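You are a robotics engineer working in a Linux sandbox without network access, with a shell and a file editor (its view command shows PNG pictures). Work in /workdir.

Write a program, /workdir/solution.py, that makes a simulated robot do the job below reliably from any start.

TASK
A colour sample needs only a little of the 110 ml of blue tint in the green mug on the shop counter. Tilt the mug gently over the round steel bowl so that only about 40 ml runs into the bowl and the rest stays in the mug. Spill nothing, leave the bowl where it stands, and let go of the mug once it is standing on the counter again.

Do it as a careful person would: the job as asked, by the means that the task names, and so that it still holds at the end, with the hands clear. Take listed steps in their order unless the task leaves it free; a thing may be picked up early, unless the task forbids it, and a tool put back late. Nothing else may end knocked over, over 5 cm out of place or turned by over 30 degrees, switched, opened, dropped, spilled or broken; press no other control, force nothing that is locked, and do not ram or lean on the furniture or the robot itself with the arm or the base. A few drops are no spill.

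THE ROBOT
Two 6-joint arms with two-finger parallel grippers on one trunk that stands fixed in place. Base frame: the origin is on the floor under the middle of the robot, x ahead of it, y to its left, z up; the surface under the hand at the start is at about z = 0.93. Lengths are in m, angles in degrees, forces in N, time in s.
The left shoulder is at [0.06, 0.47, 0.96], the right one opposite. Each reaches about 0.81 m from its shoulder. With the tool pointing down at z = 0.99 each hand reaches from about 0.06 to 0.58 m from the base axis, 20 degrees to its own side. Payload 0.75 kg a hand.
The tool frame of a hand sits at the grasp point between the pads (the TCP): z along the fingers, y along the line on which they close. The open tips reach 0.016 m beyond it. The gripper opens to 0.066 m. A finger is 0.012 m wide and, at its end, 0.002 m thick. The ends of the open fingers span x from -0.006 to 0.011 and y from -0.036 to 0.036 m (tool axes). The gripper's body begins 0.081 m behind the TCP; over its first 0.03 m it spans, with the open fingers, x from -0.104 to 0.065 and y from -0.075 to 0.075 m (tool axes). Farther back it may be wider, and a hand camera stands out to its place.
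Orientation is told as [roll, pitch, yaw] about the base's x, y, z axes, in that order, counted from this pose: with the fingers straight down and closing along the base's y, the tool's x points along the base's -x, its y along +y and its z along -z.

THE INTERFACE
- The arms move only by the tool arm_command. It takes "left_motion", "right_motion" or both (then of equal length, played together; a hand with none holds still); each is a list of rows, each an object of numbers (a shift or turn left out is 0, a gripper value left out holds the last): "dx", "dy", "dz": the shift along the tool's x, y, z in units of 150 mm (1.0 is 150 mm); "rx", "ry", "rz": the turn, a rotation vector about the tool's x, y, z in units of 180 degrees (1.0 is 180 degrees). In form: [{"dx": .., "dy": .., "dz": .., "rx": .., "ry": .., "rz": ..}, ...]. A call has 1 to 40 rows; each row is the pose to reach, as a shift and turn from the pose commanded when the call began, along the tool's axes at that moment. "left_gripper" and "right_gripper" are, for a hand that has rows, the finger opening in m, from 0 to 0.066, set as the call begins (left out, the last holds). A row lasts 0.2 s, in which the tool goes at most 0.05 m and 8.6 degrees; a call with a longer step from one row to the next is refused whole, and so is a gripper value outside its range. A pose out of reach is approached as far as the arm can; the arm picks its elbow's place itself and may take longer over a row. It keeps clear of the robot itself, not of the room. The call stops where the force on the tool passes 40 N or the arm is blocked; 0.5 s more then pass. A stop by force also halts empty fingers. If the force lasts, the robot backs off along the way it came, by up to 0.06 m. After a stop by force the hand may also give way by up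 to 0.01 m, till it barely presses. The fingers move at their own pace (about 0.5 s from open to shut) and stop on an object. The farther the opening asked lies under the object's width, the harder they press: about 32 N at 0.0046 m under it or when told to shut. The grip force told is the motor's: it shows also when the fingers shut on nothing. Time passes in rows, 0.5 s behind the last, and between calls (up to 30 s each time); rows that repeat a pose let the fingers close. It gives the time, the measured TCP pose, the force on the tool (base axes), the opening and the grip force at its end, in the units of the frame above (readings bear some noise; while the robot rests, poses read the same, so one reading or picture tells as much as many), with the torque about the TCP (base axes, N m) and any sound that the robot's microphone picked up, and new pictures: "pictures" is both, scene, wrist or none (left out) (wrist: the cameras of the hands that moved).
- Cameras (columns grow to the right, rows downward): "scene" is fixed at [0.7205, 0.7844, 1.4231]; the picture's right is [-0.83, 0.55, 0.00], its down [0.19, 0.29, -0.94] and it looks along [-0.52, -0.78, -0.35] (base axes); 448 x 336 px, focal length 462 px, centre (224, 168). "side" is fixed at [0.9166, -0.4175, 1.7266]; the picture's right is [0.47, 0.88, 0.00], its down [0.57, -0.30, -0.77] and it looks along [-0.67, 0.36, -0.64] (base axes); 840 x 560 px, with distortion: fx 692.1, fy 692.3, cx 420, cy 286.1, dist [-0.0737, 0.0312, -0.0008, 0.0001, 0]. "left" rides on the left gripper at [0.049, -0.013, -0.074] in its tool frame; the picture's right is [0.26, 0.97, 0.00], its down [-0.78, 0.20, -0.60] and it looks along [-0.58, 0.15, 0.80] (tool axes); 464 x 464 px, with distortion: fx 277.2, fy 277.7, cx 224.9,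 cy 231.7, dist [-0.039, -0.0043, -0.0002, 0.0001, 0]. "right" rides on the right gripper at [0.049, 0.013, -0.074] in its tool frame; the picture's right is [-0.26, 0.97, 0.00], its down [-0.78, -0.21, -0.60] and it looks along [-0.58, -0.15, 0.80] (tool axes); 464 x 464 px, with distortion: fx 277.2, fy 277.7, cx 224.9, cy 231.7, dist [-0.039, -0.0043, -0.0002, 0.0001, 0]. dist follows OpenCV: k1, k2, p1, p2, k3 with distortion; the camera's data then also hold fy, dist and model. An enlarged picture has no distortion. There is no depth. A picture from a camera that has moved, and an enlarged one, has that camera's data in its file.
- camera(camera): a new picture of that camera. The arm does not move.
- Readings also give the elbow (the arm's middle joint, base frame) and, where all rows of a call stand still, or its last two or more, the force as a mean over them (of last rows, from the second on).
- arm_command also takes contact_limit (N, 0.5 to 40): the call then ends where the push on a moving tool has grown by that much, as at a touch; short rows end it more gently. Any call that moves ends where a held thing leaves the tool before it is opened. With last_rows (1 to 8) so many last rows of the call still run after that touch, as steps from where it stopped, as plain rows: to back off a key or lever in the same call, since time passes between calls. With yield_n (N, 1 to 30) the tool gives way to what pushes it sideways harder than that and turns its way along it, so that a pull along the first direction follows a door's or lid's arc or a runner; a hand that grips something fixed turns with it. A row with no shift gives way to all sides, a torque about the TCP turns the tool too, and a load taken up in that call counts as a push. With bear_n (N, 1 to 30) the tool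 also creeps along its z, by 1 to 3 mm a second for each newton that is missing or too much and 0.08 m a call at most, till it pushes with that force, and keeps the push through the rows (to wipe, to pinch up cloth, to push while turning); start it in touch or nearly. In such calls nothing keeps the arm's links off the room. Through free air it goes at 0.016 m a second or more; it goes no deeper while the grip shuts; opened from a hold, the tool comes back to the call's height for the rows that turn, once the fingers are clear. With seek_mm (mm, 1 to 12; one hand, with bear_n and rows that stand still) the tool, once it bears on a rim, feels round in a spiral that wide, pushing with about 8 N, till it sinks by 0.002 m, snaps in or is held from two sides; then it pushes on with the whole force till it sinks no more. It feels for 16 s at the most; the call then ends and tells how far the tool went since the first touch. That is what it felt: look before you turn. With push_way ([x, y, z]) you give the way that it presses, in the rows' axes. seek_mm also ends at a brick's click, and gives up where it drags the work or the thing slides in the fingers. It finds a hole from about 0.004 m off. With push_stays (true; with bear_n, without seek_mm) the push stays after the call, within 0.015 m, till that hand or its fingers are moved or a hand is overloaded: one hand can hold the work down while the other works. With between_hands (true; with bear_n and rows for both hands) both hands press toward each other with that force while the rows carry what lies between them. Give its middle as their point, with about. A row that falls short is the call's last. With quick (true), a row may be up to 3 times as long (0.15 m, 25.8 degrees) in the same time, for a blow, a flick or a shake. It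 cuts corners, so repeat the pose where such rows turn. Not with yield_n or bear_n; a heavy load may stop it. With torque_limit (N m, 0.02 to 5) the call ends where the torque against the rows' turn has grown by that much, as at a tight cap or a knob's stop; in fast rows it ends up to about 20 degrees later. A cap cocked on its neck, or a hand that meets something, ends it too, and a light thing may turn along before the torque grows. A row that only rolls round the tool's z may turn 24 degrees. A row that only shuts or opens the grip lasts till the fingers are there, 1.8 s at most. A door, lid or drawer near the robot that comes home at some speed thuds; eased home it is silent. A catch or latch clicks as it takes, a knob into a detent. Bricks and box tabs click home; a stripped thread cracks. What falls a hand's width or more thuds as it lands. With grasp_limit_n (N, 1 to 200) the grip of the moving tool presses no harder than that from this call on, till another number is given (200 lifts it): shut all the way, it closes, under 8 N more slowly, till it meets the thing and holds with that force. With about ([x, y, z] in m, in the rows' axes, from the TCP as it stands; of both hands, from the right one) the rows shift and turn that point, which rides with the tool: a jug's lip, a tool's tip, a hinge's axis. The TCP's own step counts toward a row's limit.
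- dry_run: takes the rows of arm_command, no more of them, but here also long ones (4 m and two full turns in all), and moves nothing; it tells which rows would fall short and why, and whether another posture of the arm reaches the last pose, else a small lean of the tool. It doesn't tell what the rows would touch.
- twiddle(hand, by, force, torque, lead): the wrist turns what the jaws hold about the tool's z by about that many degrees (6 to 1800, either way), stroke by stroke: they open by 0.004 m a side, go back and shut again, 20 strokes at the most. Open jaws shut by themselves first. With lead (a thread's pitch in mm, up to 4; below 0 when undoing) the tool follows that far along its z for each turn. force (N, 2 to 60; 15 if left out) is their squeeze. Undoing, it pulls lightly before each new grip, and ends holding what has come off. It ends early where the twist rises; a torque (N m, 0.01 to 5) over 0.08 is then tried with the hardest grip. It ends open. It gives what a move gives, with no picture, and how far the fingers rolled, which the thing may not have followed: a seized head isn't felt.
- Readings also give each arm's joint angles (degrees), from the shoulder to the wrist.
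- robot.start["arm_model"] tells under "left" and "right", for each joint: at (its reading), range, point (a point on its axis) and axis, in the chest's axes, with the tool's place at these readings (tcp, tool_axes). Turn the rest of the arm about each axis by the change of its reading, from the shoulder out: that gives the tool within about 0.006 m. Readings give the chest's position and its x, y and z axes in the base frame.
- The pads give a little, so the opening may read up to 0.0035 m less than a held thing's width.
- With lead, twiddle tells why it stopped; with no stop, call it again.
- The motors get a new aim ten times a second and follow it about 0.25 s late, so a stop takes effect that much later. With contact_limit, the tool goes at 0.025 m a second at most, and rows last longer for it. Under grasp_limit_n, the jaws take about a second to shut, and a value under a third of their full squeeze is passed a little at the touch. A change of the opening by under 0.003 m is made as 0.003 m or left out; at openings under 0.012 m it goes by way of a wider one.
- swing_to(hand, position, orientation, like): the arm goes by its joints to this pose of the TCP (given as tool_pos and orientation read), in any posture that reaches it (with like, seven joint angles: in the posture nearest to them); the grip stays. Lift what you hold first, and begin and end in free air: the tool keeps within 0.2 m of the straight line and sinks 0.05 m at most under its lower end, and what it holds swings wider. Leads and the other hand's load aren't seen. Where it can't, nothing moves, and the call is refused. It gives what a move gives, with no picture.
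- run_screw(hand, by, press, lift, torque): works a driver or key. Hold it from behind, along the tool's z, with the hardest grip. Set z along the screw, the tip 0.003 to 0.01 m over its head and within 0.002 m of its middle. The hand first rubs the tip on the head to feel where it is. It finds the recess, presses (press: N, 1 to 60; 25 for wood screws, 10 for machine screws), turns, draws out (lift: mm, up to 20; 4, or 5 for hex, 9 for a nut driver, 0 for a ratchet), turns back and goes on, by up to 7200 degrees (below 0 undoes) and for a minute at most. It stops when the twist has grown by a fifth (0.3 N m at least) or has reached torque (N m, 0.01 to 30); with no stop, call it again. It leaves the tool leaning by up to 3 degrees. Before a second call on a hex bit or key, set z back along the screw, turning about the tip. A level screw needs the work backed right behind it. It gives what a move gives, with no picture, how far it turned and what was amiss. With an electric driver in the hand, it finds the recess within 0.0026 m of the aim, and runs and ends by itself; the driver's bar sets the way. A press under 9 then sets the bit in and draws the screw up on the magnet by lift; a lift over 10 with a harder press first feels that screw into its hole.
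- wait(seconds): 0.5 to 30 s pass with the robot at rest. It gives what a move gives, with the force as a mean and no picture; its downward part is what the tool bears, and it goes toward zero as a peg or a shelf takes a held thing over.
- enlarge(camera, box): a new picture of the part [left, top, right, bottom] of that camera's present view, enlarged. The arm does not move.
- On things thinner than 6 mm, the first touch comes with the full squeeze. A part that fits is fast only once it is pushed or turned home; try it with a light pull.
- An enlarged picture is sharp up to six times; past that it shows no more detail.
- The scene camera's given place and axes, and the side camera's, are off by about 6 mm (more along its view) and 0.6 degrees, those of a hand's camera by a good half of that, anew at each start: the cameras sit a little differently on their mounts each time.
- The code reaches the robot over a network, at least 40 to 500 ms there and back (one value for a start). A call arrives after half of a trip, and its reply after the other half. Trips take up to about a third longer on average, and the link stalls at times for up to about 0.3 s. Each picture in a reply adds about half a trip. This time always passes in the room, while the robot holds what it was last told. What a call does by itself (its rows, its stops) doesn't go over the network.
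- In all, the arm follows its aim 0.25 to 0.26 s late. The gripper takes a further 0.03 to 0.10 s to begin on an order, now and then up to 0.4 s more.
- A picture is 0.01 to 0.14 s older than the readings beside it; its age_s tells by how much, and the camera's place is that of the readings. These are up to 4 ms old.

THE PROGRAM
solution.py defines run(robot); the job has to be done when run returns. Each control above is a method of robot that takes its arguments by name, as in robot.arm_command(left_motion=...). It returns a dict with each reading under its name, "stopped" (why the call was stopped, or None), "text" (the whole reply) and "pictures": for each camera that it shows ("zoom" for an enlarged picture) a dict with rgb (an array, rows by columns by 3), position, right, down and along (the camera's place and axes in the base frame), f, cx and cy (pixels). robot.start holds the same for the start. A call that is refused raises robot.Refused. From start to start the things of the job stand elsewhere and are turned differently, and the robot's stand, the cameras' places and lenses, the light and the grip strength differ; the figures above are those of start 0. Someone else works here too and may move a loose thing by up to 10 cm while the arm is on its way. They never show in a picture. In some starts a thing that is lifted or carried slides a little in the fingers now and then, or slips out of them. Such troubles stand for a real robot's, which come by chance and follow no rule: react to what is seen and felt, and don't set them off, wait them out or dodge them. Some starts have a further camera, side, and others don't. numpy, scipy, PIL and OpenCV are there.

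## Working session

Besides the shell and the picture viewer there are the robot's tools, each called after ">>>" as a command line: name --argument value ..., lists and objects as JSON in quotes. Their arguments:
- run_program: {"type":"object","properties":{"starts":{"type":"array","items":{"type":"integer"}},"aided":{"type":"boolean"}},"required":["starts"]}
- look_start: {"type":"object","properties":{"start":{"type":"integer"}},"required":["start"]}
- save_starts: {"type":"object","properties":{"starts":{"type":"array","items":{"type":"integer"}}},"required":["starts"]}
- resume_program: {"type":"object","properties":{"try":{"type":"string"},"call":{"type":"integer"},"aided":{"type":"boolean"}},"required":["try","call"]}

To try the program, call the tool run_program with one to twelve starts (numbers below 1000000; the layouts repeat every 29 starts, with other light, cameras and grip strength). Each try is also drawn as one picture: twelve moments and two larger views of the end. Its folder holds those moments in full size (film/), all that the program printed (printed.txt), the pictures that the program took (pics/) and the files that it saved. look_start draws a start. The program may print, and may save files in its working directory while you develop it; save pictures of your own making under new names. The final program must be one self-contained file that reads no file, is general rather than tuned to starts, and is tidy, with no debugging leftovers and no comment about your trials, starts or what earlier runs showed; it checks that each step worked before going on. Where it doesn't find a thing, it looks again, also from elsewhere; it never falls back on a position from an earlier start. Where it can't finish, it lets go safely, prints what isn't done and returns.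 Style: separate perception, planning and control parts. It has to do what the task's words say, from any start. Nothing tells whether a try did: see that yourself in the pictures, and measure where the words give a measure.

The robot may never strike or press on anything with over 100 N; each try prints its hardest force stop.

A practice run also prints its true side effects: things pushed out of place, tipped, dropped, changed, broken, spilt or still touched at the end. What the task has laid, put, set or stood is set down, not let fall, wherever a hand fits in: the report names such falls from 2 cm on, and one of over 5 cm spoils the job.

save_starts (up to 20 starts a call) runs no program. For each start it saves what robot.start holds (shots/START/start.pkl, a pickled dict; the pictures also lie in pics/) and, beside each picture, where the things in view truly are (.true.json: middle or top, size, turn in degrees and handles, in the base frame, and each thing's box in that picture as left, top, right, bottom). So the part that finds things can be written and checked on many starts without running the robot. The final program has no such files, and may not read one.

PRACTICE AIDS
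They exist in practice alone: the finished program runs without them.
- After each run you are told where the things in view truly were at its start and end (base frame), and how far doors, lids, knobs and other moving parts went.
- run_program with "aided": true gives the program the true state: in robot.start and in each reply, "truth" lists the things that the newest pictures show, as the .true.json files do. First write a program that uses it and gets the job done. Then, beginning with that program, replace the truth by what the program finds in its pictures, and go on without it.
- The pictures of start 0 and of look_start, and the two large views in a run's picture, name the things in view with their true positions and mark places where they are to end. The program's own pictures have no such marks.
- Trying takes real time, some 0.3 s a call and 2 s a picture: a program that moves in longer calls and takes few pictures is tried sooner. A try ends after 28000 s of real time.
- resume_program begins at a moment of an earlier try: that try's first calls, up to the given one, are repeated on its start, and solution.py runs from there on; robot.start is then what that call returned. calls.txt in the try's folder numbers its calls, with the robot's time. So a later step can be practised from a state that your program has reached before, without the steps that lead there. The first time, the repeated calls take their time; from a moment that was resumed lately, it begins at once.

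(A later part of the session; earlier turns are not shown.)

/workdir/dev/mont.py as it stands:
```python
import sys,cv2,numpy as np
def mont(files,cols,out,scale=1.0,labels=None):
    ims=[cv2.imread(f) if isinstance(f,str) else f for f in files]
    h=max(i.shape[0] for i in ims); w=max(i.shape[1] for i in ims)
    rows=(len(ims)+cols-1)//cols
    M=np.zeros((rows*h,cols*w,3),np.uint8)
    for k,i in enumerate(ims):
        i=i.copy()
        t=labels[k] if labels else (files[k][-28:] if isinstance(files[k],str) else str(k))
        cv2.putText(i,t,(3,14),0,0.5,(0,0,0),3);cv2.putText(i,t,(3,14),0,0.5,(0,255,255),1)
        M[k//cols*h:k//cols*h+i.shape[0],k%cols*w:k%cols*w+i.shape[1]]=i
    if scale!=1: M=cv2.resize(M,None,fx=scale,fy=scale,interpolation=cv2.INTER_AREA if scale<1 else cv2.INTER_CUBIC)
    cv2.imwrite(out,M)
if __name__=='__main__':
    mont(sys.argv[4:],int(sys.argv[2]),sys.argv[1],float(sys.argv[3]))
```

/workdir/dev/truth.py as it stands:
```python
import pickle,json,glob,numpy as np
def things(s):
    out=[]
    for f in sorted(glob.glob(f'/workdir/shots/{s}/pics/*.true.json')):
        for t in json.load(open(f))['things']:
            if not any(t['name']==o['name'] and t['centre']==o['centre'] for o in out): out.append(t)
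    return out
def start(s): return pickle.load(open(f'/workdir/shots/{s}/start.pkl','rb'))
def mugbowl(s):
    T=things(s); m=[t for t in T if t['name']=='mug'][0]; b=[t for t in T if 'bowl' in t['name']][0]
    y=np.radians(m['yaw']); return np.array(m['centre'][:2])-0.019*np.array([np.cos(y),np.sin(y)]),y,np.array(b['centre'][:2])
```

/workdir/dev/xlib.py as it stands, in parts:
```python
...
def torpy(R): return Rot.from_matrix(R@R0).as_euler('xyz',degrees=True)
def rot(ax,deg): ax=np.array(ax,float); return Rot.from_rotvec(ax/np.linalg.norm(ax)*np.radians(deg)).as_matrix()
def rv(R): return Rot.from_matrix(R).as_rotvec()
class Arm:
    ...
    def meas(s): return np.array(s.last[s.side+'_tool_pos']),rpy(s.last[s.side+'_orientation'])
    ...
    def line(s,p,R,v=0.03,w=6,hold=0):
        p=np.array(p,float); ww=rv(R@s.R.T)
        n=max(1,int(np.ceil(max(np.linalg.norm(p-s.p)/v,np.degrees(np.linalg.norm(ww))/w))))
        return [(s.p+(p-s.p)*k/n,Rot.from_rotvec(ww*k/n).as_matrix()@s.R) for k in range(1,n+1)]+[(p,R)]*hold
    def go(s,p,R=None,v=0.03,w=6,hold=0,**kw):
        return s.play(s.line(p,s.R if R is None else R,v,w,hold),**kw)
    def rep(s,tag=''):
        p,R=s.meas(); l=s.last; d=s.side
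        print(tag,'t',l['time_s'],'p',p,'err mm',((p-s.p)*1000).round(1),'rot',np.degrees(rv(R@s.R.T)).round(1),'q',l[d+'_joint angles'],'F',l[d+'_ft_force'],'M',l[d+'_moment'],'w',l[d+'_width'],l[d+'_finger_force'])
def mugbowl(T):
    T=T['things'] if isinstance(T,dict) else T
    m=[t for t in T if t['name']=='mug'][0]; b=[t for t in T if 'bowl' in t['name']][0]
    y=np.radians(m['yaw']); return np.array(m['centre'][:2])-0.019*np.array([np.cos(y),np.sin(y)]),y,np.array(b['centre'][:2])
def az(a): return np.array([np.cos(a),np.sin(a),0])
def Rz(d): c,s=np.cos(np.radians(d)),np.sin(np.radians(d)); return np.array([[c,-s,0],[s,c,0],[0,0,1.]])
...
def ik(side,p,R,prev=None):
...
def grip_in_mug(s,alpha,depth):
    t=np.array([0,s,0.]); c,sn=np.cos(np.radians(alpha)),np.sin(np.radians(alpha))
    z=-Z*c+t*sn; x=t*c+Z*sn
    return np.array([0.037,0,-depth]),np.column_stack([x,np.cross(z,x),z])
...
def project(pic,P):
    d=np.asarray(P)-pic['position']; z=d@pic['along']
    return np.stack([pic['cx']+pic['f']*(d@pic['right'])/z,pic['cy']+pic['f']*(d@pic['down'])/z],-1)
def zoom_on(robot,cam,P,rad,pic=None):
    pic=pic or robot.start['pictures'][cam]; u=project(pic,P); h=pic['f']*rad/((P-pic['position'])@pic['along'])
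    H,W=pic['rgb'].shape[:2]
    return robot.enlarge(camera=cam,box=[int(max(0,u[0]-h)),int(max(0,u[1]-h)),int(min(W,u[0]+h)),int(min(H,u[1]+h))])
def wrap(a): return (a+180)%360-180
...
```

View /workdir/dev/m1.png

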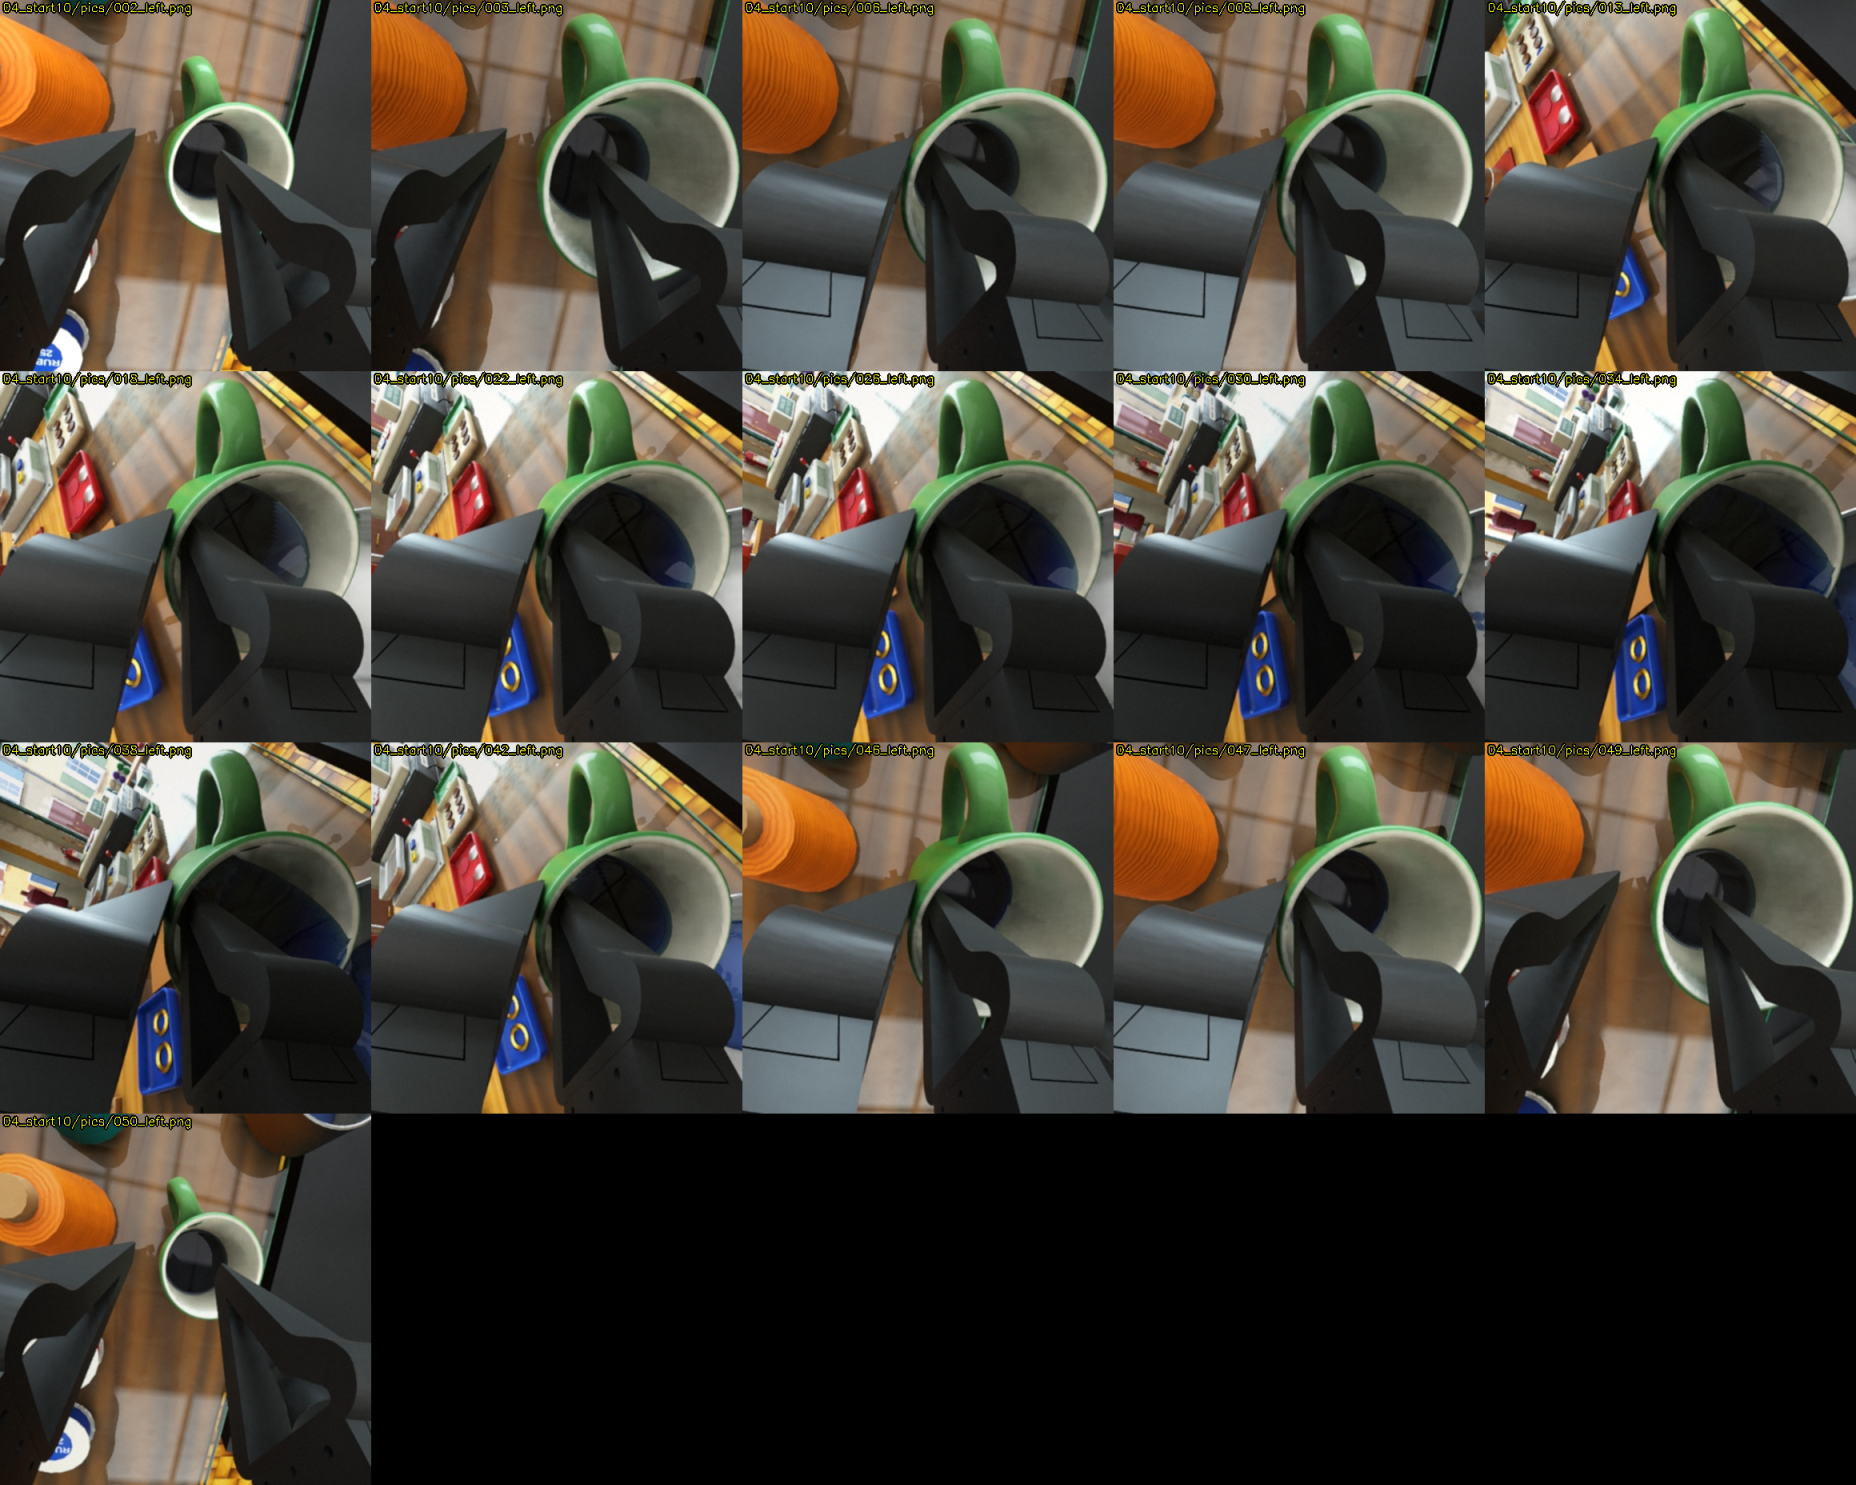

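View /workdir/dev/m2.png

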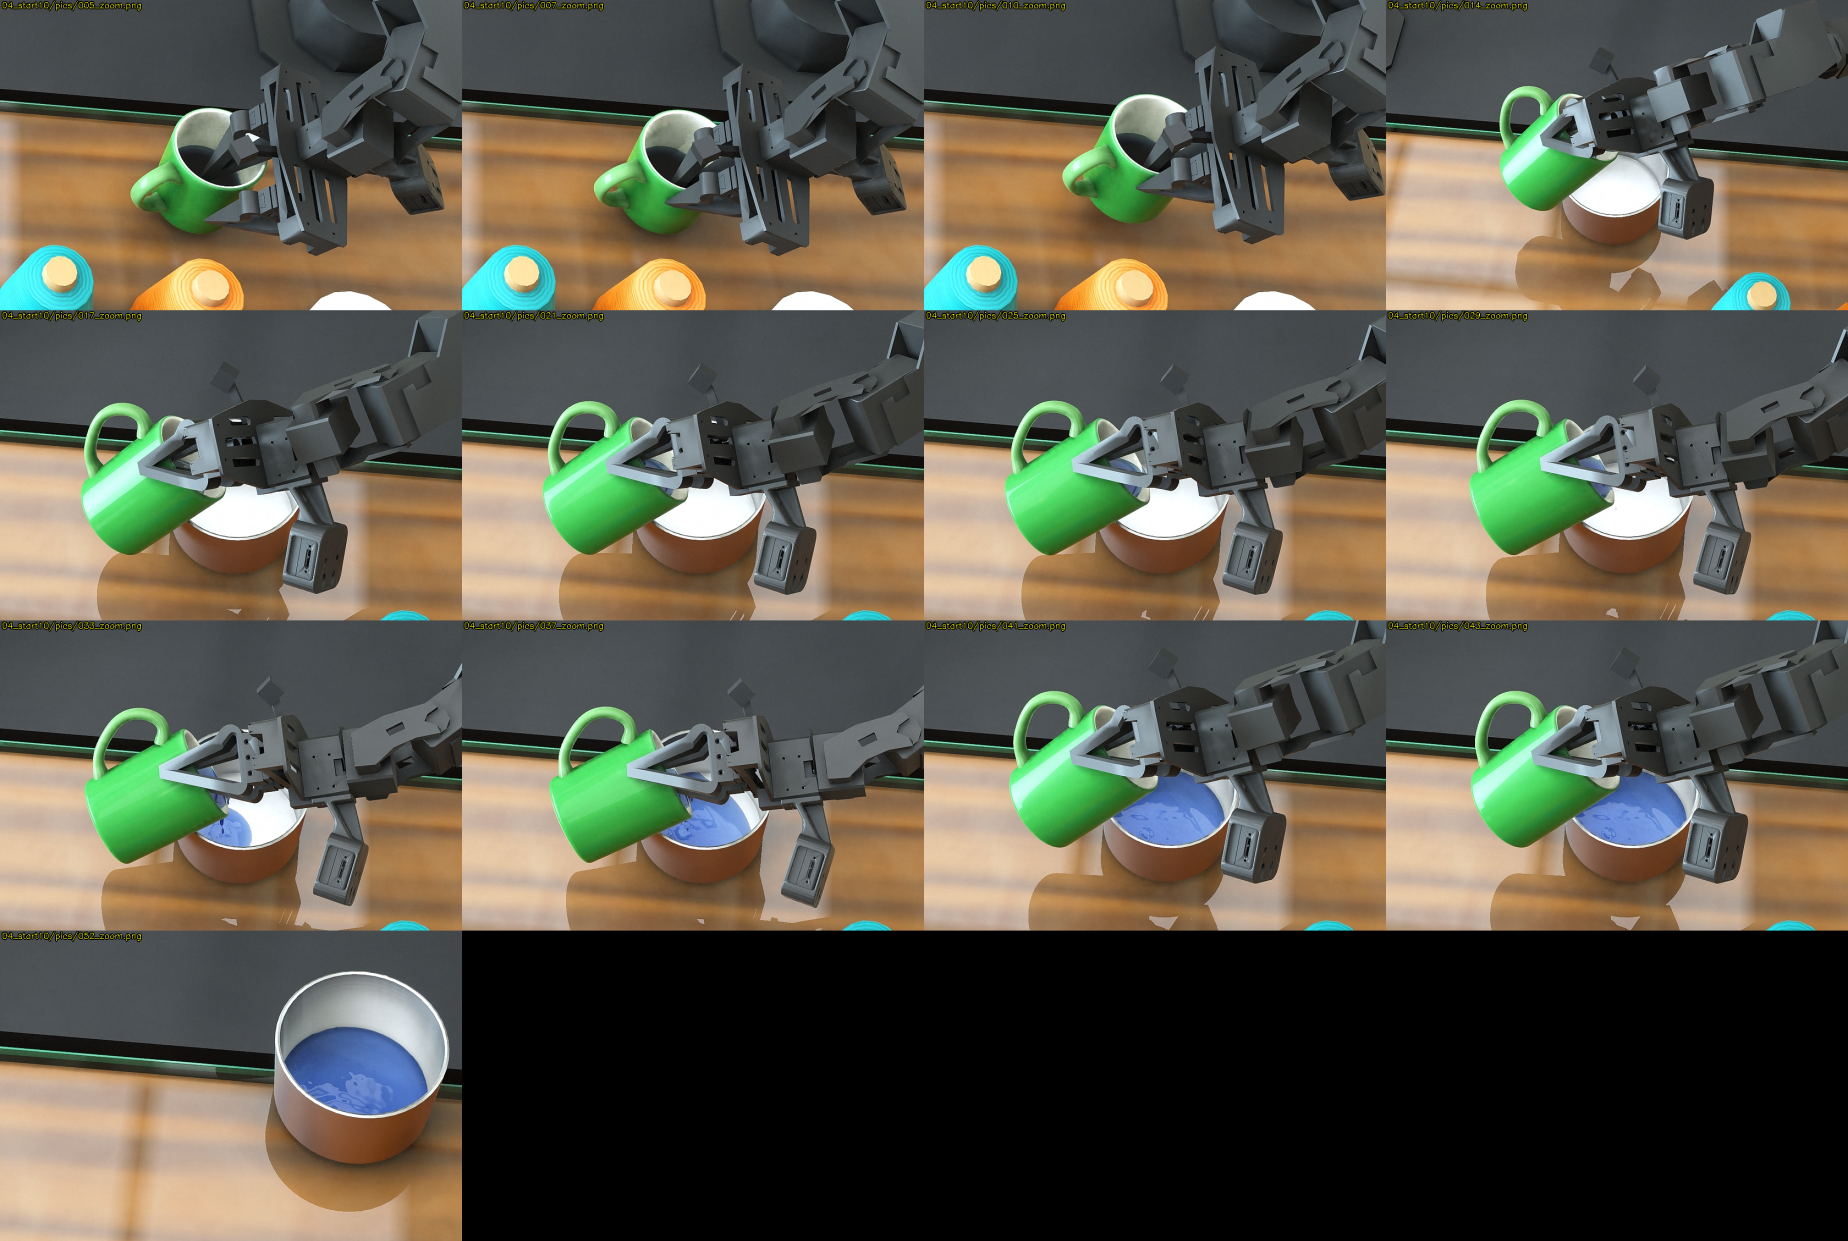

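```bash
cd /workdir/dev; cat > rect.py <<'E'
from xlib import *
from truth import mugbowl as mb
import json
def load(p):
    j=json.load(open(p+'.json')); j={k:(np.array(v) if isinstance(v,list) else v) for k,v in j.items()}; j['rgb']=cv2.imread(p+'.png')[:,:,::-1].copy(); return j
if __name__=='__main__':
  outs=[]
  for st,p in ((0,'../runs/003_start0/pics/005_zoom'),(0,'../runs/003_start0/pics/002_zoom')):
    pic=load(p); m,y,b=mb(st)
    r,z=np.meshgrid(np.arange(-60,100,.25)/1e3,np.arange(20,-120,-.25)/1e3)
    P=np.array([*m,1.025])+r[...,None]*az(y)+z[...,None]*Z
    u=project(pic,P).astype(np.float32); im=cv2.remap(pic['rgb'][:,:,::-1].copy(),u[...,0],u[...,1],cv2.INTER_LINEAR)
    for k in range(0,640,40): cv2.line(im,(k,0),(k,560),(255,255,0),1)
    for k in range(0,560,40): cv2.line(im,(0,k),(640,k),(255,255,0),1)
    outs.append(im)
  cv2.imwrite('m1.png',outs[0])
E
python3 rect.py
```

```text
(no output)
```

View /workdir/dev/m1.png

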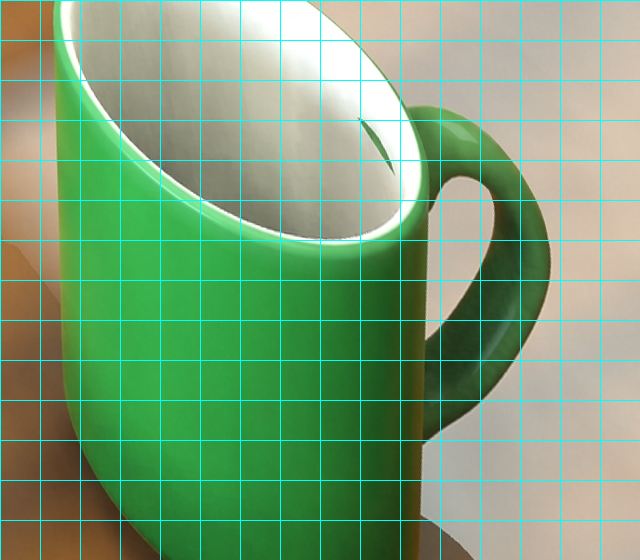

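```bash
cd /workdir; cat >> dev/xlib.py <<'E'
def qmeas(a): q=a.last[a.side+'_joint angles']; return np.array(q[:2]+q[3:])
def qerr(a):
    q=qmeas(a); qc,_=ik(a.side,a.p,a.R,q); return (qc-q).round(1)
def settle(a,p,R,n=4,tol=0.002,**kw):
    for i in range(n):
        pm,Rm=a.meas(); e=p-pm; w=rv(R@Rm.T)
        if np.linalg.norm(e)<tol and np.linalg.norm(w)<0.012: break
        a.go(a.p+e,Rot.from_rotvec(w).as_matrix()@a.R,v=0.008,hold=1,**kw)
def swing(a,p,R):
    q0,_=ik(a.side,p,R)
    a.last=a.r.swing_to(hand=a.side,position=list(p),orientation=list(torpy(R)),like=[*q0[:2],0,*q0[2:]]); a.p,a.R=p,R
def handle_tool(h,alpha):
    c,sn=np.cos(np.radians(alpha)),np.sin(np.radians(alpha))
    z=-Z*c-h*sn; x=h*c-Z*sn
    return np.column_stack([x,np.cross(z,x),z])
E
cat > dev/e3.py <<'E'
def run(robot):
    L=Arm(robot,'left')
    def tr(r): print('     ',[(t['centre'],t['yaw'],t['tilt']) for t in r['truth'] if t['name']=='mug'],'qerr',qerr(L))
    T=robot.start['truth']; b=mugbowl(T)[2]
    first=True
    for alpha,r0,dz in ((75,0.060,-0.018),(45,0.056,-0.038),(70,0.060,-0.040),(60,0.058,-0.024)):
        t=[t for t in T if t['name']=='mug'][0]; yaw=np.radians(t['yaw']); m=np.array(t['centre'][:2])-0.019*az(yaw)[:2]
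        h=az(yaw); G=handle_tool(h,alpha); o=np.array([*m,1.025]); P=o+h*r0+Z*dz
        print('=====',alpha,r0,dz,ik('left',P,G))
        if first: swing(L,P-0.06*G[:,2]+Z*0.08,G); first=False
        L.go(P-0.05*G[:,2],G,v=0.02,grip=0.05,hold=1); settle(L,P-0.05*G[:,2],G)
        L.go(L.p+0.05*G[:,2],v=0.008,hold=1); settle(L,P,G); L.rep('at')
        r=L.go(L.p,grip=0.0,hold=5,pictures='wrist'); L.rep('shut'); tr(r)
        zoom_on(robot,'side',o,0.11)
        p0,G0=L.p,L.R
        L.go(L.p+Z*0.08,v=0.005,hold=3); settle(L,P+Z*0.07,G); r=L.go(L.p,pictures='wrist'); L.rep('lift'); tr(r)
        G1=L.R
        r=L.go(L.p,G1@Rz(45),w=2,hold=3,pictures='wrist'); L.rep('roll'); tr(r)
        zoom_on(robot,'side',o+Z*0.05,0.11)
        r=L.go(L.p,G1,w=2,hold=3,pictures='wrist'); L.rep('back'); tr(r)
        r=L.go(p0,G0,v=0.005,hold=2,pictures='wrist'); L.rep('set'); tr(r)
        r=L.go(L.p,grip=0.05,hold=4); 
        r=L.go(L.p-0.05*G[:,2],v=0.01,hold=2,pictures='wrist'); L.rep('away'); tr(r); T=r['truth']
E
cat dev/xlib.py dev/e3.py > solution.py
```

```text
(no output)
```

>>> run_program --starts '[18]' --aided true

```text
start 18: the program ran to its end; ended at 167 s after 74 calls; force stops 0; side effects: spilled 3 ml or g; something was spilt; picture: runs/005_start18/film.png
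truly, at the start (base frame, m): mug middle [0.476, 0.119, 0.977], turned -167.0 degrees; cleaner bowl middle [0.368, -0.093, 0.965], turned -90.0 degrees; coat button middle [0.61, -0.48, 0.937], turned 0.0 degrees; coat button middle [0.61, -0.44, 0.937], turned 0.0 degrees; coat button middle [0.61, -0.52, 0.937], turned 0.0 degrees; ribbon reel middle [0.625, 0.442, 0.944], turned 0.0 degrees; coat button middle [0.61, -0.56, 0.937], turned 0.0 degrees; ribbon reel middle [0.625, 0.557, 0.944], turned 0.0 degrees; button dish middle [0.635, -0.5, 0.941], turned 90.0 degrees; wool cone middle [0.625, 0.297, 0.99], turned 0.0 degrees; button blank middle [0.613, -0.31, 0.937], turned 0.0 degrees; coat button middle [0.66, -0.48, 0.937], turned 0.0 degrees; coat button middle [0.66, -0.44, 0.937], turned 0.0 degrees; coat button middle [0.66, -0.52, 0.937], turned 0.0 degrees; coat button middle [0.66, -0.56, 0.937], turned 0.0 degrees; coin middle [0.635, -0.647, 0.935], turned 0.0 degrees
truly, at the end (base frame, m): mug middle [0.474, 0.16, 0.977], turned -155.0 degrees; cleaner bowl middle [0.368, -0.093, 0.965], turned -90.0 degrees; wool cone middle [0.625, 0.182, 0.99], turned 0.0 degrees; brass eyelet middle [0.635, 0.072, 0.936], turned 0.0 degrees; eyelet dish middle [0.635, 0.05, 0.941], turned 90.0 degrees; brass eyelet middle [0.635, 0.026, 0.936], turned 0.0 degrees; wool cone middle [0.625, 0.297, 0.99], turned 0.0 degrees; leather luggage tag middle [0.62, -0.095, 0.931], turned 90.0 degrees; coat button middle [0.61, -0.48, 0.937], turned 0.0 degrees; coat button middle [0.61, -0.44, 0.937], turned 0.0 degrees; coat button middle [0.61, -0.52, 0.937], turned 0.0 degrees; ribbon reel middle [0.625, 0.442, 0.944], turned 0.0 degrees; coat button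 middle [0.61, -0.56, 0.937], turned 0.0 degrees; button dish middle [0.635, -0.5, 0.941], turned 90.0 degrees; button blank middle [0.613, -0.31, 0.937], turned 0.0 degrees; coat button middle [0.66, -0.48, 0.937], turned 0.0 degrees
truly, parts that move: wool winder turntable turns from 0 (shut) to 360 (open) degrees: -0 at the start, -0 to -0 on the way, -0 at the end; wool winder crank turns from 0 (shut) to 360 (open) degrees: -0 at the start, -0 to -0 on the way, -0 at the end
.01 33.4
      [([0.468, 0.145, 1.02], -159.0, 44)] qerr [ 0.1 -2.8 -0.5 -1.2  0.   0.3]
set t 123.8 p [0.4345 0.119  0.9888] err mm [-2.9 -2.4  1.3] rot [-0.3 -0.1 -0.1] q [64.6, 30.3, 0.0, 86.0, -72.8, 79.9, 115.2] F [-1.8, -4.9, 7.4] M [0.21, -0.25, 0.4] w 0.01 33.1
      [([0.472, 0.148, 0.979], -159.0, 2)] qerr [-0.4  0.1  0.1 -0.2 -0.3 -0.1]
away t 127.9 p [0.3949 0.1043 0.9873] err mm [  0.5   2.  -17.3] rot [ 2.   1.  -0.1] q [69.7, 30.6, 0.0, 85.7, -70.4, 85.0, 114.3] F [-1.4, 10.1, -5.4] M [-0.23, -0.03, -0.45] w 0.05 0.1
      [([0.472, 0.147, 0.977], -156.0, 0)] qerr [ 0.2 -1.5 -1.  -0.1  0.4 -0.1]
===== 60 0.058 -0.024 (array([ 61.9128,  25.4085,  84.9861, -62.6322,  76.5793, 106.0173]), np.float64(0.12115542207208752))
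at t 135.8 p [0.4359 0.1312 1.0028] err mm [-3.2 -2.8 -4.6] rot [ 0.2  0.6 -0.2] q [62.0, 25.0, 0.0, 85.3, -62.8, 76.3, 106.3] F [-5.2, 5.7, 1.5] M [-0.08, -0.07, -0.24] w 0.05 0.4
shut t 138.3 p [0.4367 0.1319 1.0023] err mm [-2.4 -2.1 -5.1] rot [ 0.5  0.7 -0.3] q [61.9, 25.1, 0.0, 85.4, -62.9, 76.2, 106.1] F [-3.8, 4.5, 1.5] M [-0.05, 0.0, -0.21] w 0.0086 32.8
      [([0.473, 0.158, 0.978], -158.0, 1)] qerr [-0.3 -0.5  0.  -0.4  0.   0.4]
lift t 145.7 p [0.4372 0.132  1.0713] err mm [  0.9  -3.9 -33.5] rot [3.  3.  0.1] q [61.7, 22.0, 0.0, 76.3, -60.2, 82.4, 95.1] F [2.7, -3.6, -10.0] M [-0.14, 0.33, -0.01] w 0.01 33.0
      [([0.471, 0.155, 1.033], -156.0, 6)] qerr [ 0.1 -3.  -0.9 -1.3  0.   0.3]
roll t 151.7 p [0.4373 0.1309 1.075 ] err mm [  1.   -5.  -29.8] rot [2.1 2.5 0.2] q [61.8, 21.8, 0.0, 75.9, -60.3, 82.4, 50.5] F [7.3, -15.4, -3.1] M [0.0, 0.29, 0.31] w 0.01 33.4
      [([0.469, 0.157, 1.036], -176.0, 35)] qerr [ 0.  -2.8 -0.5 -1.2  0.  -0.1]
back t 158.0 p [0.4371 0.1309 1.0772] err mm [  0.8  -5.  -27.6] rot [ 2.5  2.6 -0.1] q [61.8, 21.7, 0.0, 75.8, -60.3, 82.4, 94.9] F [6.8, -13.4, -3.6] M [0.08, 0.2, 0.14] w 0.01 33.1
      [([0.471, 0.154, 1.039], -156.0, 6)] qerr [ 0.  -2.7 -0.4 -1.2  0.   0.5]
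set t 163.2 p [0.4376 0.1318 1.0117] err mm [-1.5 -2.2  4.3] rot [-0.  -0.  -0.5] q [61.8, 24.3, 0.0, 85.0, -63.2, 76.4, 105.7] F [0.7, -5.1, 9.4] M [0.12, 0.16, 0.17] w 0.01 32.7
      [([0.473, 0.161, 0.978], -156.0, 1)] qerr [-0.2  0.3  0.4 -0.1 -0.2  0.8]
away t 167.2 p [0.4002 0.1164 1.0131] err mm [  0.7  -0.  -19.3] rot [2.2 1.1 0.1] q [66.9, 24.8, 0.0, 83.8, -61.3, 82.4, 105.3] F [0.0, 3.6, -7.2] M [-0.21, -0.14, -0.41] w 0.05 0.1
      [([0.474, 0.16, 0.977], -155.0, 0)] qerr [ 0.1 -2.  -0.6 -0.2  0.2  0. ]
```

```bash
cd /workdir; P=runs/005_start18; cut -c1-190 $P/printed.txt | sed 's/ F \[.*M \[[^]]*\]//' | head -45;  python3 dev/mont.py dev/m2.png 4 0.5 $(ls $P/pics/*_zoom.png)
```

```text
===== 75 0.06 -0.018 (array([ 65.0128,  25.5697,  93.5945, -82.2706,  72.4637, 116.3865]), np.float64(0.1498019857264391))
at t 11.9 p [0.4373 0.1084 1.004 ] err mm [ -1.2  -5.  -18.9] rot [ 1.4  1.3 -0.4] q [64.9, 26.0, 0.0, 93.3, -82.2, 72.1, 116.6] w 0.05 0.0
shut t 14.1 p [0.4382 0.1099 1.0043] err mm [ -0.3  -3.5 -18.6] rot [ 1.6  1.4 -0.4] q [64.8, 26.0, 0.0, 93.4, -82.2, 72.2, 116.5] w 0.009 32.1
      [([0.482, 0.133, 0.978], -170.0, 2)] qerr [-0.2 -2.   0.  -0.4  0.4  0.1]
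lift t 24.6 p [0.4354 0.1102 1.0785] err mm [  2.9  -3.9 -26.1] rot [2.3 1.9 0.4] q [65.1, 20.0, 0.0, 87.8, -79.0, 74.3, 104.8] w 0.0104 32.7
      [([0.467, 0.13, 1.027], -168.0, 31)] qerr [ 0.1 -2.7 -0.1 -0.8  0.   0.1]
roll t 30.6 p [0.4341 0.1101 1.0783] err mm [  1.6  -4.  -26.3] rot [1.6 2.  0.3] q [65.2, 19.8, 0.0, 88.0, -78.7, 74.2, 60.4] w 0.0104 32.6
      [([0.462, 0.151, 1.032], -157.0, 52)] qerr [ 0.  -2.5 -0.3 -1.1  0.1 -0.5]
back t 36.8 p [0.4337 0.1106 1.079 ] err mm [  1.2  -3.5 -25.6] rot [2.2 2.1 0.3] q [65.2, 19.7, 0.0, 88.0, -78.8, 74.2, 104.8] w 0.0104 32.5
      [([0.466, 0.13, 1.027], -168.0, 32)] qerr [ 0.  -2.4 -0.3 -1.   0.1  0.1]
set t 41.4 p [0.4358 0.1096 1.044 ] err mm [-2.7 -3.8 21.1] rot [-1.  -2.1 -0.8] q [65.2, 22.4, 0.0, 92.8, -83.9, 73.1, 116.2] w 0.0104 33.1
      [([0.47, 0.132, 0.995], -168.0, 29)] qerr [-0.6  1.6  0.6  1.3 -0.5  0.4]
away t 45.4 p [0.3925 0.0993 1.0179] err mm [  1.   -3.2 -18. ] rot [1.9 1.  0.2] q [70.8, 23.9, 0.0, 94.1, -79.3, 78.3, 116.0] w 0.0502 0.1
      [([0.474, 0.129, 0.977], -154.0, 0)] qerr [ 0.  -2.4  0.5 -0.4  0.   0.3]
===== 45 0.056 -0.038 (array([ 58.8003,  28.9023,  73.7285, -46.1712,  77.4581,  95.4133]), np.float64(0.0878407762324449))
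at t 53.1 p [0.4409 0.1129 0.9856] err mm [-1.  -0.7 -5. ] rot [-0.   0.7  0.1] q [58.7, 28.9, 0.0, 73.9, -46.1, 77.2, 95.6] w 0.0502 0.0
shut t 55.4 p [0.4408 0.1127 0.9856] err mm [-1.1 -0.9 -5. ] rot [ 0.1  0.4 -0. ] q [58.9, 28.9, 0.0, 74.0, -46.5, 77.2, 95.9] w 0.0086 33.3
      [([0.474, 0.133, 0.978], -159.0, 0)] qerr [-0.1 -0.4 -0.  -0.3  0.1 -0.1]
lift t 65.0 p [0.4411 0.1129 1.0569] err mm [  0.2  -6.  -31.7] rot [ 2.5  2.6 -0. ] q [58.8, 27.0, 0.0, 63.4, -45.0, 85.8, 86.7] w 0.0086 33.6
      [([0.475, 0.131, 1.048], -160.0, 1)] qerr [-0.1 -3.1 -0.4 -0.9 -0.  -0. ]
roll t 71.0 p [0.4414 0.1136 1.0588] err mm [  0.5  -5.3 -29.8] rot [ 2.8  2.6 -0.3] q [58.7, 26.8, 0.0, 63.4, -45.0, 85.8, 41.2] w 0.0086 32.8
      [([0.474, 0.113, 1.041], 168.0, 30)] qerr [-0.  -2.9 -0.4 -0.9 -0.   0.5]
back t 77.2 p [0.4413 0.1146 1.0605] err mm [  0.4  -4.3 -28.1] rot [ 2.6  2.5 -0.2] q [58.7, 26.7, 0.0, 63.4, -45.0, 86.0, 86.2] w 0.0086 33.4
      [([0.475, 0.132, 1.051], -160.0, 1)] qerr [-0.  -2.8 -0.4 -0.9 -0.2  0.5]
set t 82.4 p [0.4399 0.1127 0.9907] err mm [-2.  -0.9  0.1] rot [-0.   0.4 -0.1] q [58.9, 28.5, 0.0, 73.8, -46.3, 77.5, 95.5] w 0.008 32.8
      [([0.471, 0.135, 0.978], -156.0, 1)] qerr [-0.1  0.   0.2 -0.5 -0.2  0.3]
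away t 86.4 p [0.4113 0.0995 1.0031] err mm [  1.2   1.4 -22.9] rot [2.3 1.5 0.1] q [62.7, 28.8, 0.0, 70.9, -45.6, 83.8, 94.4] w 0.0502 0.1
      [([0.472, 0.136, 0.977], -156.0, 0)] qerr [ 0.2 -2.  -1.  -0.3  0.4  0. ]
===== 70 0.06 -0.04 (array([ 64.561 ,  30.7091,  85.8577, -72.5464,  79.9754, 114.7705]), np.float64(0.1239340921132639))
at t 95.2 p [0.4337 0.1194 0.9839] err mm [-3.7 -2.  -3.6] rot [0.1 0.6 0. ] q [64.6, 30.7, 0.0, 86.0, -72.3, 79.8, 114.9] w 0.0504 0.3
shut t 97.7 p [0.4351 0.1193 0.9845] err mm [-2.3 -2.1 -3. ] rot [-0.2  0.1 -0.1] q [64.5, 30.7, 0.0, 86.1, -72.8, 79.6, 115.5] w 0.0104 33.6
      [([0.475, 0.145, 0.978], -164.0, 1)] qerr [-0.3 -0.3  0.  -0.2  0.  -0.4]
lift t 106.2 p [0.4351 0.119  1.0554] err mm [  1.8  -3.9 -35.8] rot [ 3.4  3.1 -0.1] q [64.5, 25.8, 0.0, 79.6, -70.8, 83.4, 103.9] w 0.01 32.6
      [([0.469, 0.145, 1.013], -159.0, 44)] qerr [ 0.2 -3.2 -0.9 -1.4  0.5  0.6]
roll t 112.1 p [0.4346 0.1195 1.0601] err mm [  1.3  -3.4 -31.1] rot [2.3 2.4 0.4] q [64.6, 25.6, 0.0, 79.3, -71.0, 83.8, 59.8] w 0.01 32.9
      [([0.464, 0.156, 1.02], -138.0, 64)] qerr [ 0.1 -3.  -0.6 -1.2  0.1 -0.3]
back t 118.4 p [0.434  0.1196 1.0619] err mm [  0.7  -3.3 -29.3] rot [2.7 2.4 0.3] q [64.6, 25.4, 0.0, 79.2, -71.0, 83.9, 104.2] w 0.01 33.4
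      [([0.468, 0.145, 1.02], -159.0, 44)] qerr [ 0.1 -2.8 -0.5 -1.2  0.   0.3]
set t 123.8 p [0.4345 0.119  0.9888] err mm [-2.9 -2.4  1.3] rot [-0.3 -0.1 -0.1] q [64.6, 30.3, 0.0, 86.0, -72.8, 79.9, 115.2] w 0.01 33.1
      [([0.472, 0.148, 0.979], -159.0, 2)] qerr [-0.4  0.1  0.1 -0.2 -0.3 -0.1]
away t 127.9 p [0.3949 0.1043 0.9873] err mm [  0.5   2.  -17.3] rot [ 2.   1.  -0.1] q [69.7, 30.6, 0.0, 85.7, -70.4, 85.0, 114.3] w 0.05 0.1
      [([0.472, 0.147, 0.977], -156.0, 0)] qerr [ 0.2 -1.5 -1.  -0.1  0.4 -0.1]
===== 60 0.058 -0.024 (array([ 61.9128,  25.4085,  84.9861, -62.6322,  76.5793, 106.0173]), np.float64(0.12115542207208752))
at t 135.8 p [0.4359 0.1312 1.0028] err mm [-3.2 -2.8 -4.6] rot [ 0.2  0.6 -0.2] q [62.0, 25.0, 0.0, 85.3, -62.8, 76.3, 106.3] w 0.05 0.4
shut t 138.3 p [0.4367 0.1319 1.0023] err mm [-2.4 -2.1 -5.1] rot [ 0.5  0.7 -0.3] q [61.9, 25.1, 0.0, 85.4, -62.9, 76.2, 106.1] w 0.0086 32.8
```

View /workdir/dev/m2.png

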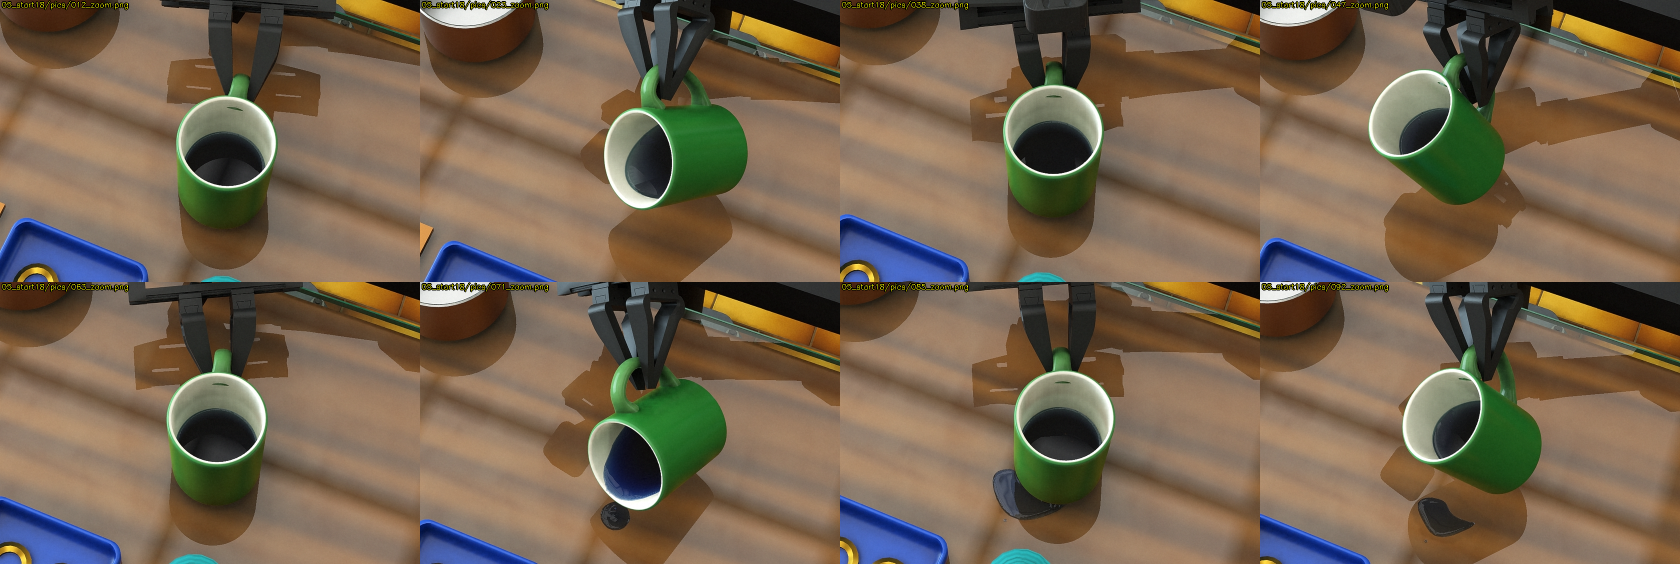

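```bash
cd /workdir; cat > dev/e4.py <<'E'
def run(robot):
    L=Arm(robot,'left')
    def tr(r): print('     ',[(t['centre'],t['yaw'],t['tilt']) for t in r['truth'] if t['name']=='mug'],'qerr',qerr(L))
    T=robot.start['truth']
    for s,alpha,depth in ((1,35,0.012),(-1,35,0.012),(1,45,0.008),(-1,45,0.008)):
        t=[t for t in T if t['name']=='mug'][0]; yaw=np.radians(t['yaw']); m=np.array(t['centre'][:2])-0.019*az(yaw)[:2]
        o=np.array([*m,1.025]); out=np.degrees(np.arctan2(m[1]-.47,m[0]-.06))
        gp,gR=grip_in_mug(s,alpha,depth)
        phi=out-s*90+s*35
        P=o+Rz(phi)@gp; G=Rz(phi)@gR
        print('=====',s,alpha,depth,'handle rel',wrap(t['yaw']-phi),ik('left',P,G))
        swing(L,P+Z*0.12,G)
        L.go(P+Z*0.06,G,v=0.02,grip=0.04,hold=1); settle(L,P+Z*0.06,G); L.go(L.p,pictures='wrist')
        L.go(L.p-Z*0.06,v=0.008,hold=1); settle(L,P,G,n=1); L.rep('at')
        r=L.go(L.p,grip=0.0,hold=5,pictures='wrist'); L.rep('shut'); tr(r)
        p0,G0=L.p,L.R
        L.go(L.p+Z*0.08,v=0.005,hold=3); r=L.go(L.p,pictures='wrist'); L.rep('lift'); tr(r)
        p1,G1=L.p,L.R
        ax=Rz(phi-s*165)@np.array([0,1.,0])
        r=L.go(L.p+Z*0.04,rot(ax,48)@G1,w=2,hold=6,pictures='wrist'); L.rep('tilt'); tr(r)
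        zoom_on(robot,'side',o+Z*0.05,0.15)
        r=L.go(p1,G1,w=2,hold=3,pictures='wrist'); L.rep('back'); tr(r)
        r=L.go(p0,G0,v=0.005,hold=2); L.rep('set')
        r=L.go(L.p,grip=0.04,hold=4); 
        r=L.go(L.p+Z*0.12,v=0.015,hold=2,pictures='wrist'); L.rep('away'); tr(r); T=r['truth']
E
cat dev/xlib.py dev/e4.py > solution.py
```

```text
(no output)
```

>>> run_program --starts '[26]' --aided true

```text
start 26: the program ran to its end; ended at 160 s after 64 calls; force stops 0; side effects: mug tipped; spilled 73 ml or g; something was spilt; picture: runs/006_start26/film.png
truly, at the start (base frame, m): mug middle [0.439, 0.321, 0.977], turned -74.0 degrees; cleaner bowl middle [0.435, -0.165, 0.965], turned 33.0 degrees; button blank middle [0.613, -0.46, 0.937], turned 0.0 degrees; button blank middle [0.613, -0.4, 0.937], turned 0.0 degrees; coat button middle [0.61, -0.59, 0.937], turned 0.0 degrees; wool cone middle [0.625, 0.219, 0.99], turned 0.0 degrees; blank dish middle [0.635, -0.425, 0.941], turned 90.0 degrees; coat button middle [0.61, -0.63, 0.937], turned 0.0 degrees; leather disc middle [0.656, -0.46, 0.935], turned 0.0 degrees; leather disc middle [0.656, -0.4, 0.935], turned 0.0 degrees; wool cone middle [0.625, 0.334, 0.99], turned 0.0 degrees; coat button middle [0.61, -0.67, 0.937], turned 0.0 degrees; coat button middle [0.66, -0.59, 0.937], turned 0.0 degrees; button dish middle [0.635, -0.65, 0.941], turned 90.0 degrees
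truly, at the end (base frame, m): mug middle [0.524, 0.233, 0.961], turned -133.0 degrees; cleaner bowl middle [0.435, -0.165, 0.965], turned 33.0 degrees; wool cone middle [0.635, 0.216, 0.99], turned -3.0 degrees; wool cone middle [0.625, 0.334, 0.99], turned 0.0 degrees; ribbon meter crank middle [0.779, 0.335, 0.98], turned to -0.0 degrees (shut 0.0, open 360.0); ribbon reel middle [0.625, 0.479, 0.944], turned 0.0 degrees; wool winder crank middle [0.785, 0.01, 0.985], turned to -0.0 degrees (shut 0.0, open 360.0); button blank middle [0.613, -0.46, 0.937], turned 0.0 degrees; ribbon reel middle [0.625, 0.594, 0.944], turned 0.0 degrees; wool winder turntable middle [0.855, 0.035, 1.012], turned to -0.0 degrees (shut 0.0, open 360.0); button blank middle [0.613, -0.4, 0.937], turned 0.0 degrees; coat button middle [0.61, -0.59, 0.937], turned 0.0 degrees; brass eyelet middle [0.635, -0.078, 0.936], turned 0.0 degrees; blank dish middle [0.635, -0.425, 0.941], turned 90.0 degrees; coat button middle [0.61, -0.63, 0.937], turned 0.0 degrees; leather disc middle [0.656, -0.46, 0.935], turned 0.0 degrees
truly, parts that move: ribbon meter crank turns from 0 (shut) to 360 (open) degrees: -0 at the start, -0 to -0 on the way, -0 at the end; ribbon meter zero key slides from 0 (shut) to 3 (open) mm: -0 at the start, -0 to -0 on the way, -0 at the end; ribbon meter turntable turns from 0 (shut) to 360 (open) degrees: -0 at the start, -0 to -0 on the way, -0 at the end; wool winder crank turns from 0 (shut) to 360 (open) degrees: -0 at the start, -0 to -0 on the way, -0 at the end; wool winder turntable turns from 0 (shut) to 360 (open) degrees: -0 at the start, -0 to -0 on the way, -0 at the end; ribbon pinch lever turns from 0 (shut) to 60 (open) degrees: 0 at the start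, 0 to 0 on the way, 0 at the end
0997] err mm [-0.5  1.1 -8.2] rot [0.4 0.9 0.2] q [39.5, 16.5, 0.0, 71.7, -36.8, 63.7, -122.0] F [-12.6, 10.9, -8.0] M [0.05, -0.05, 0.02] w 0.0 24.9
      [([0.524, 0.233, 0.961], -133.0, 89)] qerr [ 0.  -0.4 -0.7 -0.   0.1 -0.2]
set t 111.6 p [0.5411 0.2123 1.0243] err mm [-0.5  0.5 -3.6] rot [0.1 0.5 0.1] q [39.5, 17.6, 0.0, 84.6, -42.5, 52.4, -111.2] F [4.1, -3.0, 6.8] M [0.17, 0.29, 0.25] w 0.0 25.1
away t 116.1 p [0.5423 0.2112 1.1374] err mm [  0.7  -0.6 -10.5] rot [0.7 1.1 0. ] q [39.5, 17.8, 0.0, 62.3, -34.7, 70.4, -127.4] F [-14.6, 12.2, -12.7] M [-0.1, -0.35, -0.16] w 0.0399 0.1
      [([0.524, 0.233, 0.961], -133.0, 89)] qerr [ 0.  -0.5 -0.7 -0.1  0.  -0. ]
===== -1 45 0.008 handle rel -162.93144880669394 (array([ 10.6243,  18.8982,  83.8719,  42.4175,  52.7943, 111.5135]), np.float64(0.11764402965871429))
at t 130.2 p [0.5665 0.2649 1.0213] err mm [-1.3  0.8 -5.2] rot [0.3 0.6 0.2] q [10.7, 18.0, 0.0, 84.7, 43.0, 52.2, 110.9] F [-9.7, 1.1, 0.9] M [0.0, -0.09, 0.07] w 0.0399 0.0
shut t 132.4 p [0.5666 0.2645 1.0213] err mm [-1.2  0.4 -5.2] rot [0.2 0.6 0.1] q [10.7, 18.0, 0.0, 84.7, 43.1, 52.2, 110.8] F [-4.6, 0.4, 2.6] M [0.09, 0.07, -0.05] w 0.0 25.2
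      [([0.524, 0.233, 0.961], -133.0, 89)] qerr [-0.  -0.2 -0.5  0.1  0.2 -0. ]
lift t 137.8 p [0.5701 0.2638 1.0841] err mm [  2.3  -0.3 -22.4] rot [ 0.5  2.2 -0.1] q [10.7, 18.1, 0.0, 72.1, 37.4, 63.2, 121.5] F [-5.9, 0.1, -8.3] M [-0.18, -0.27, 0.22] w 0.0 24.6
      [([0.524, 0.233, 0.961], -133.0, 89)] qerr [-0.  -1.6 -1.2 -0.2  0.4  0.5]
tilt t 144.6 p [0.5739 0.2626 1.1249] err mm [  6.1  -1.5 -21.6] rot [ 0.8  2.4 -0.3] q [16.6, 3.6, 0.0, 97.8, 56.5, 18.1, 69.5] F [18.2, -3.5, 2.7] M [0.06, 0.16, -0.27] w 0.0 24.8
      [([0.524, 0.233, 0.961], -133.0, 89)] qerr [ 0.2 -2.2  0.1  0.1 -0.6  0. ]
back t 150.8 p [0.5662 0.2645 1.0976] err mm [-1.6  0.4 -8.9] rot [ 0.6  0.8 -0.2] q [10.7, 16.6, 0.0, 71.9, 37.1, 63.5, 121.5] F [-20.7, 2.2, -7.9] M [0.07, -0.33, 0.21] w 0.0 25.0
      [([0.524, 0.233, 0.961], -133.0, 89)] qerr [-0.  -0.1 -1.   0.1  0.1  0.5]
set t 155.3 p [0.5665 0.2639 1.025 ] err mm [-1.3 -0.2 -1.5] rot [ 0.1  0.4 -0.4] q [10.7, 17.9, 0.0, 84.3, 43.1, 52.7, 110.6] F [2.9, -0.9, 6.0] M [0.1, 0.31, -0.31] w 0.0 24.8
away t 159.9 p [0.5689 0.2641 1.1339] err mm [  1.1  -0.  -12.6] rot [0.3 1.3 0. ] q [10.7, 18.1, 0.0, 62.8, 35.2, 69.9, 127.0] F [-17.7, 2.9, -11.8] M [-0.15, -0.3, 0.16] w 0.0399 0.0
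      [([0.524, 0.233, 0.961], -133.0, 89)] qerr [-0.  -0.5 -1.2 -0.1  0.4  0.2]
```

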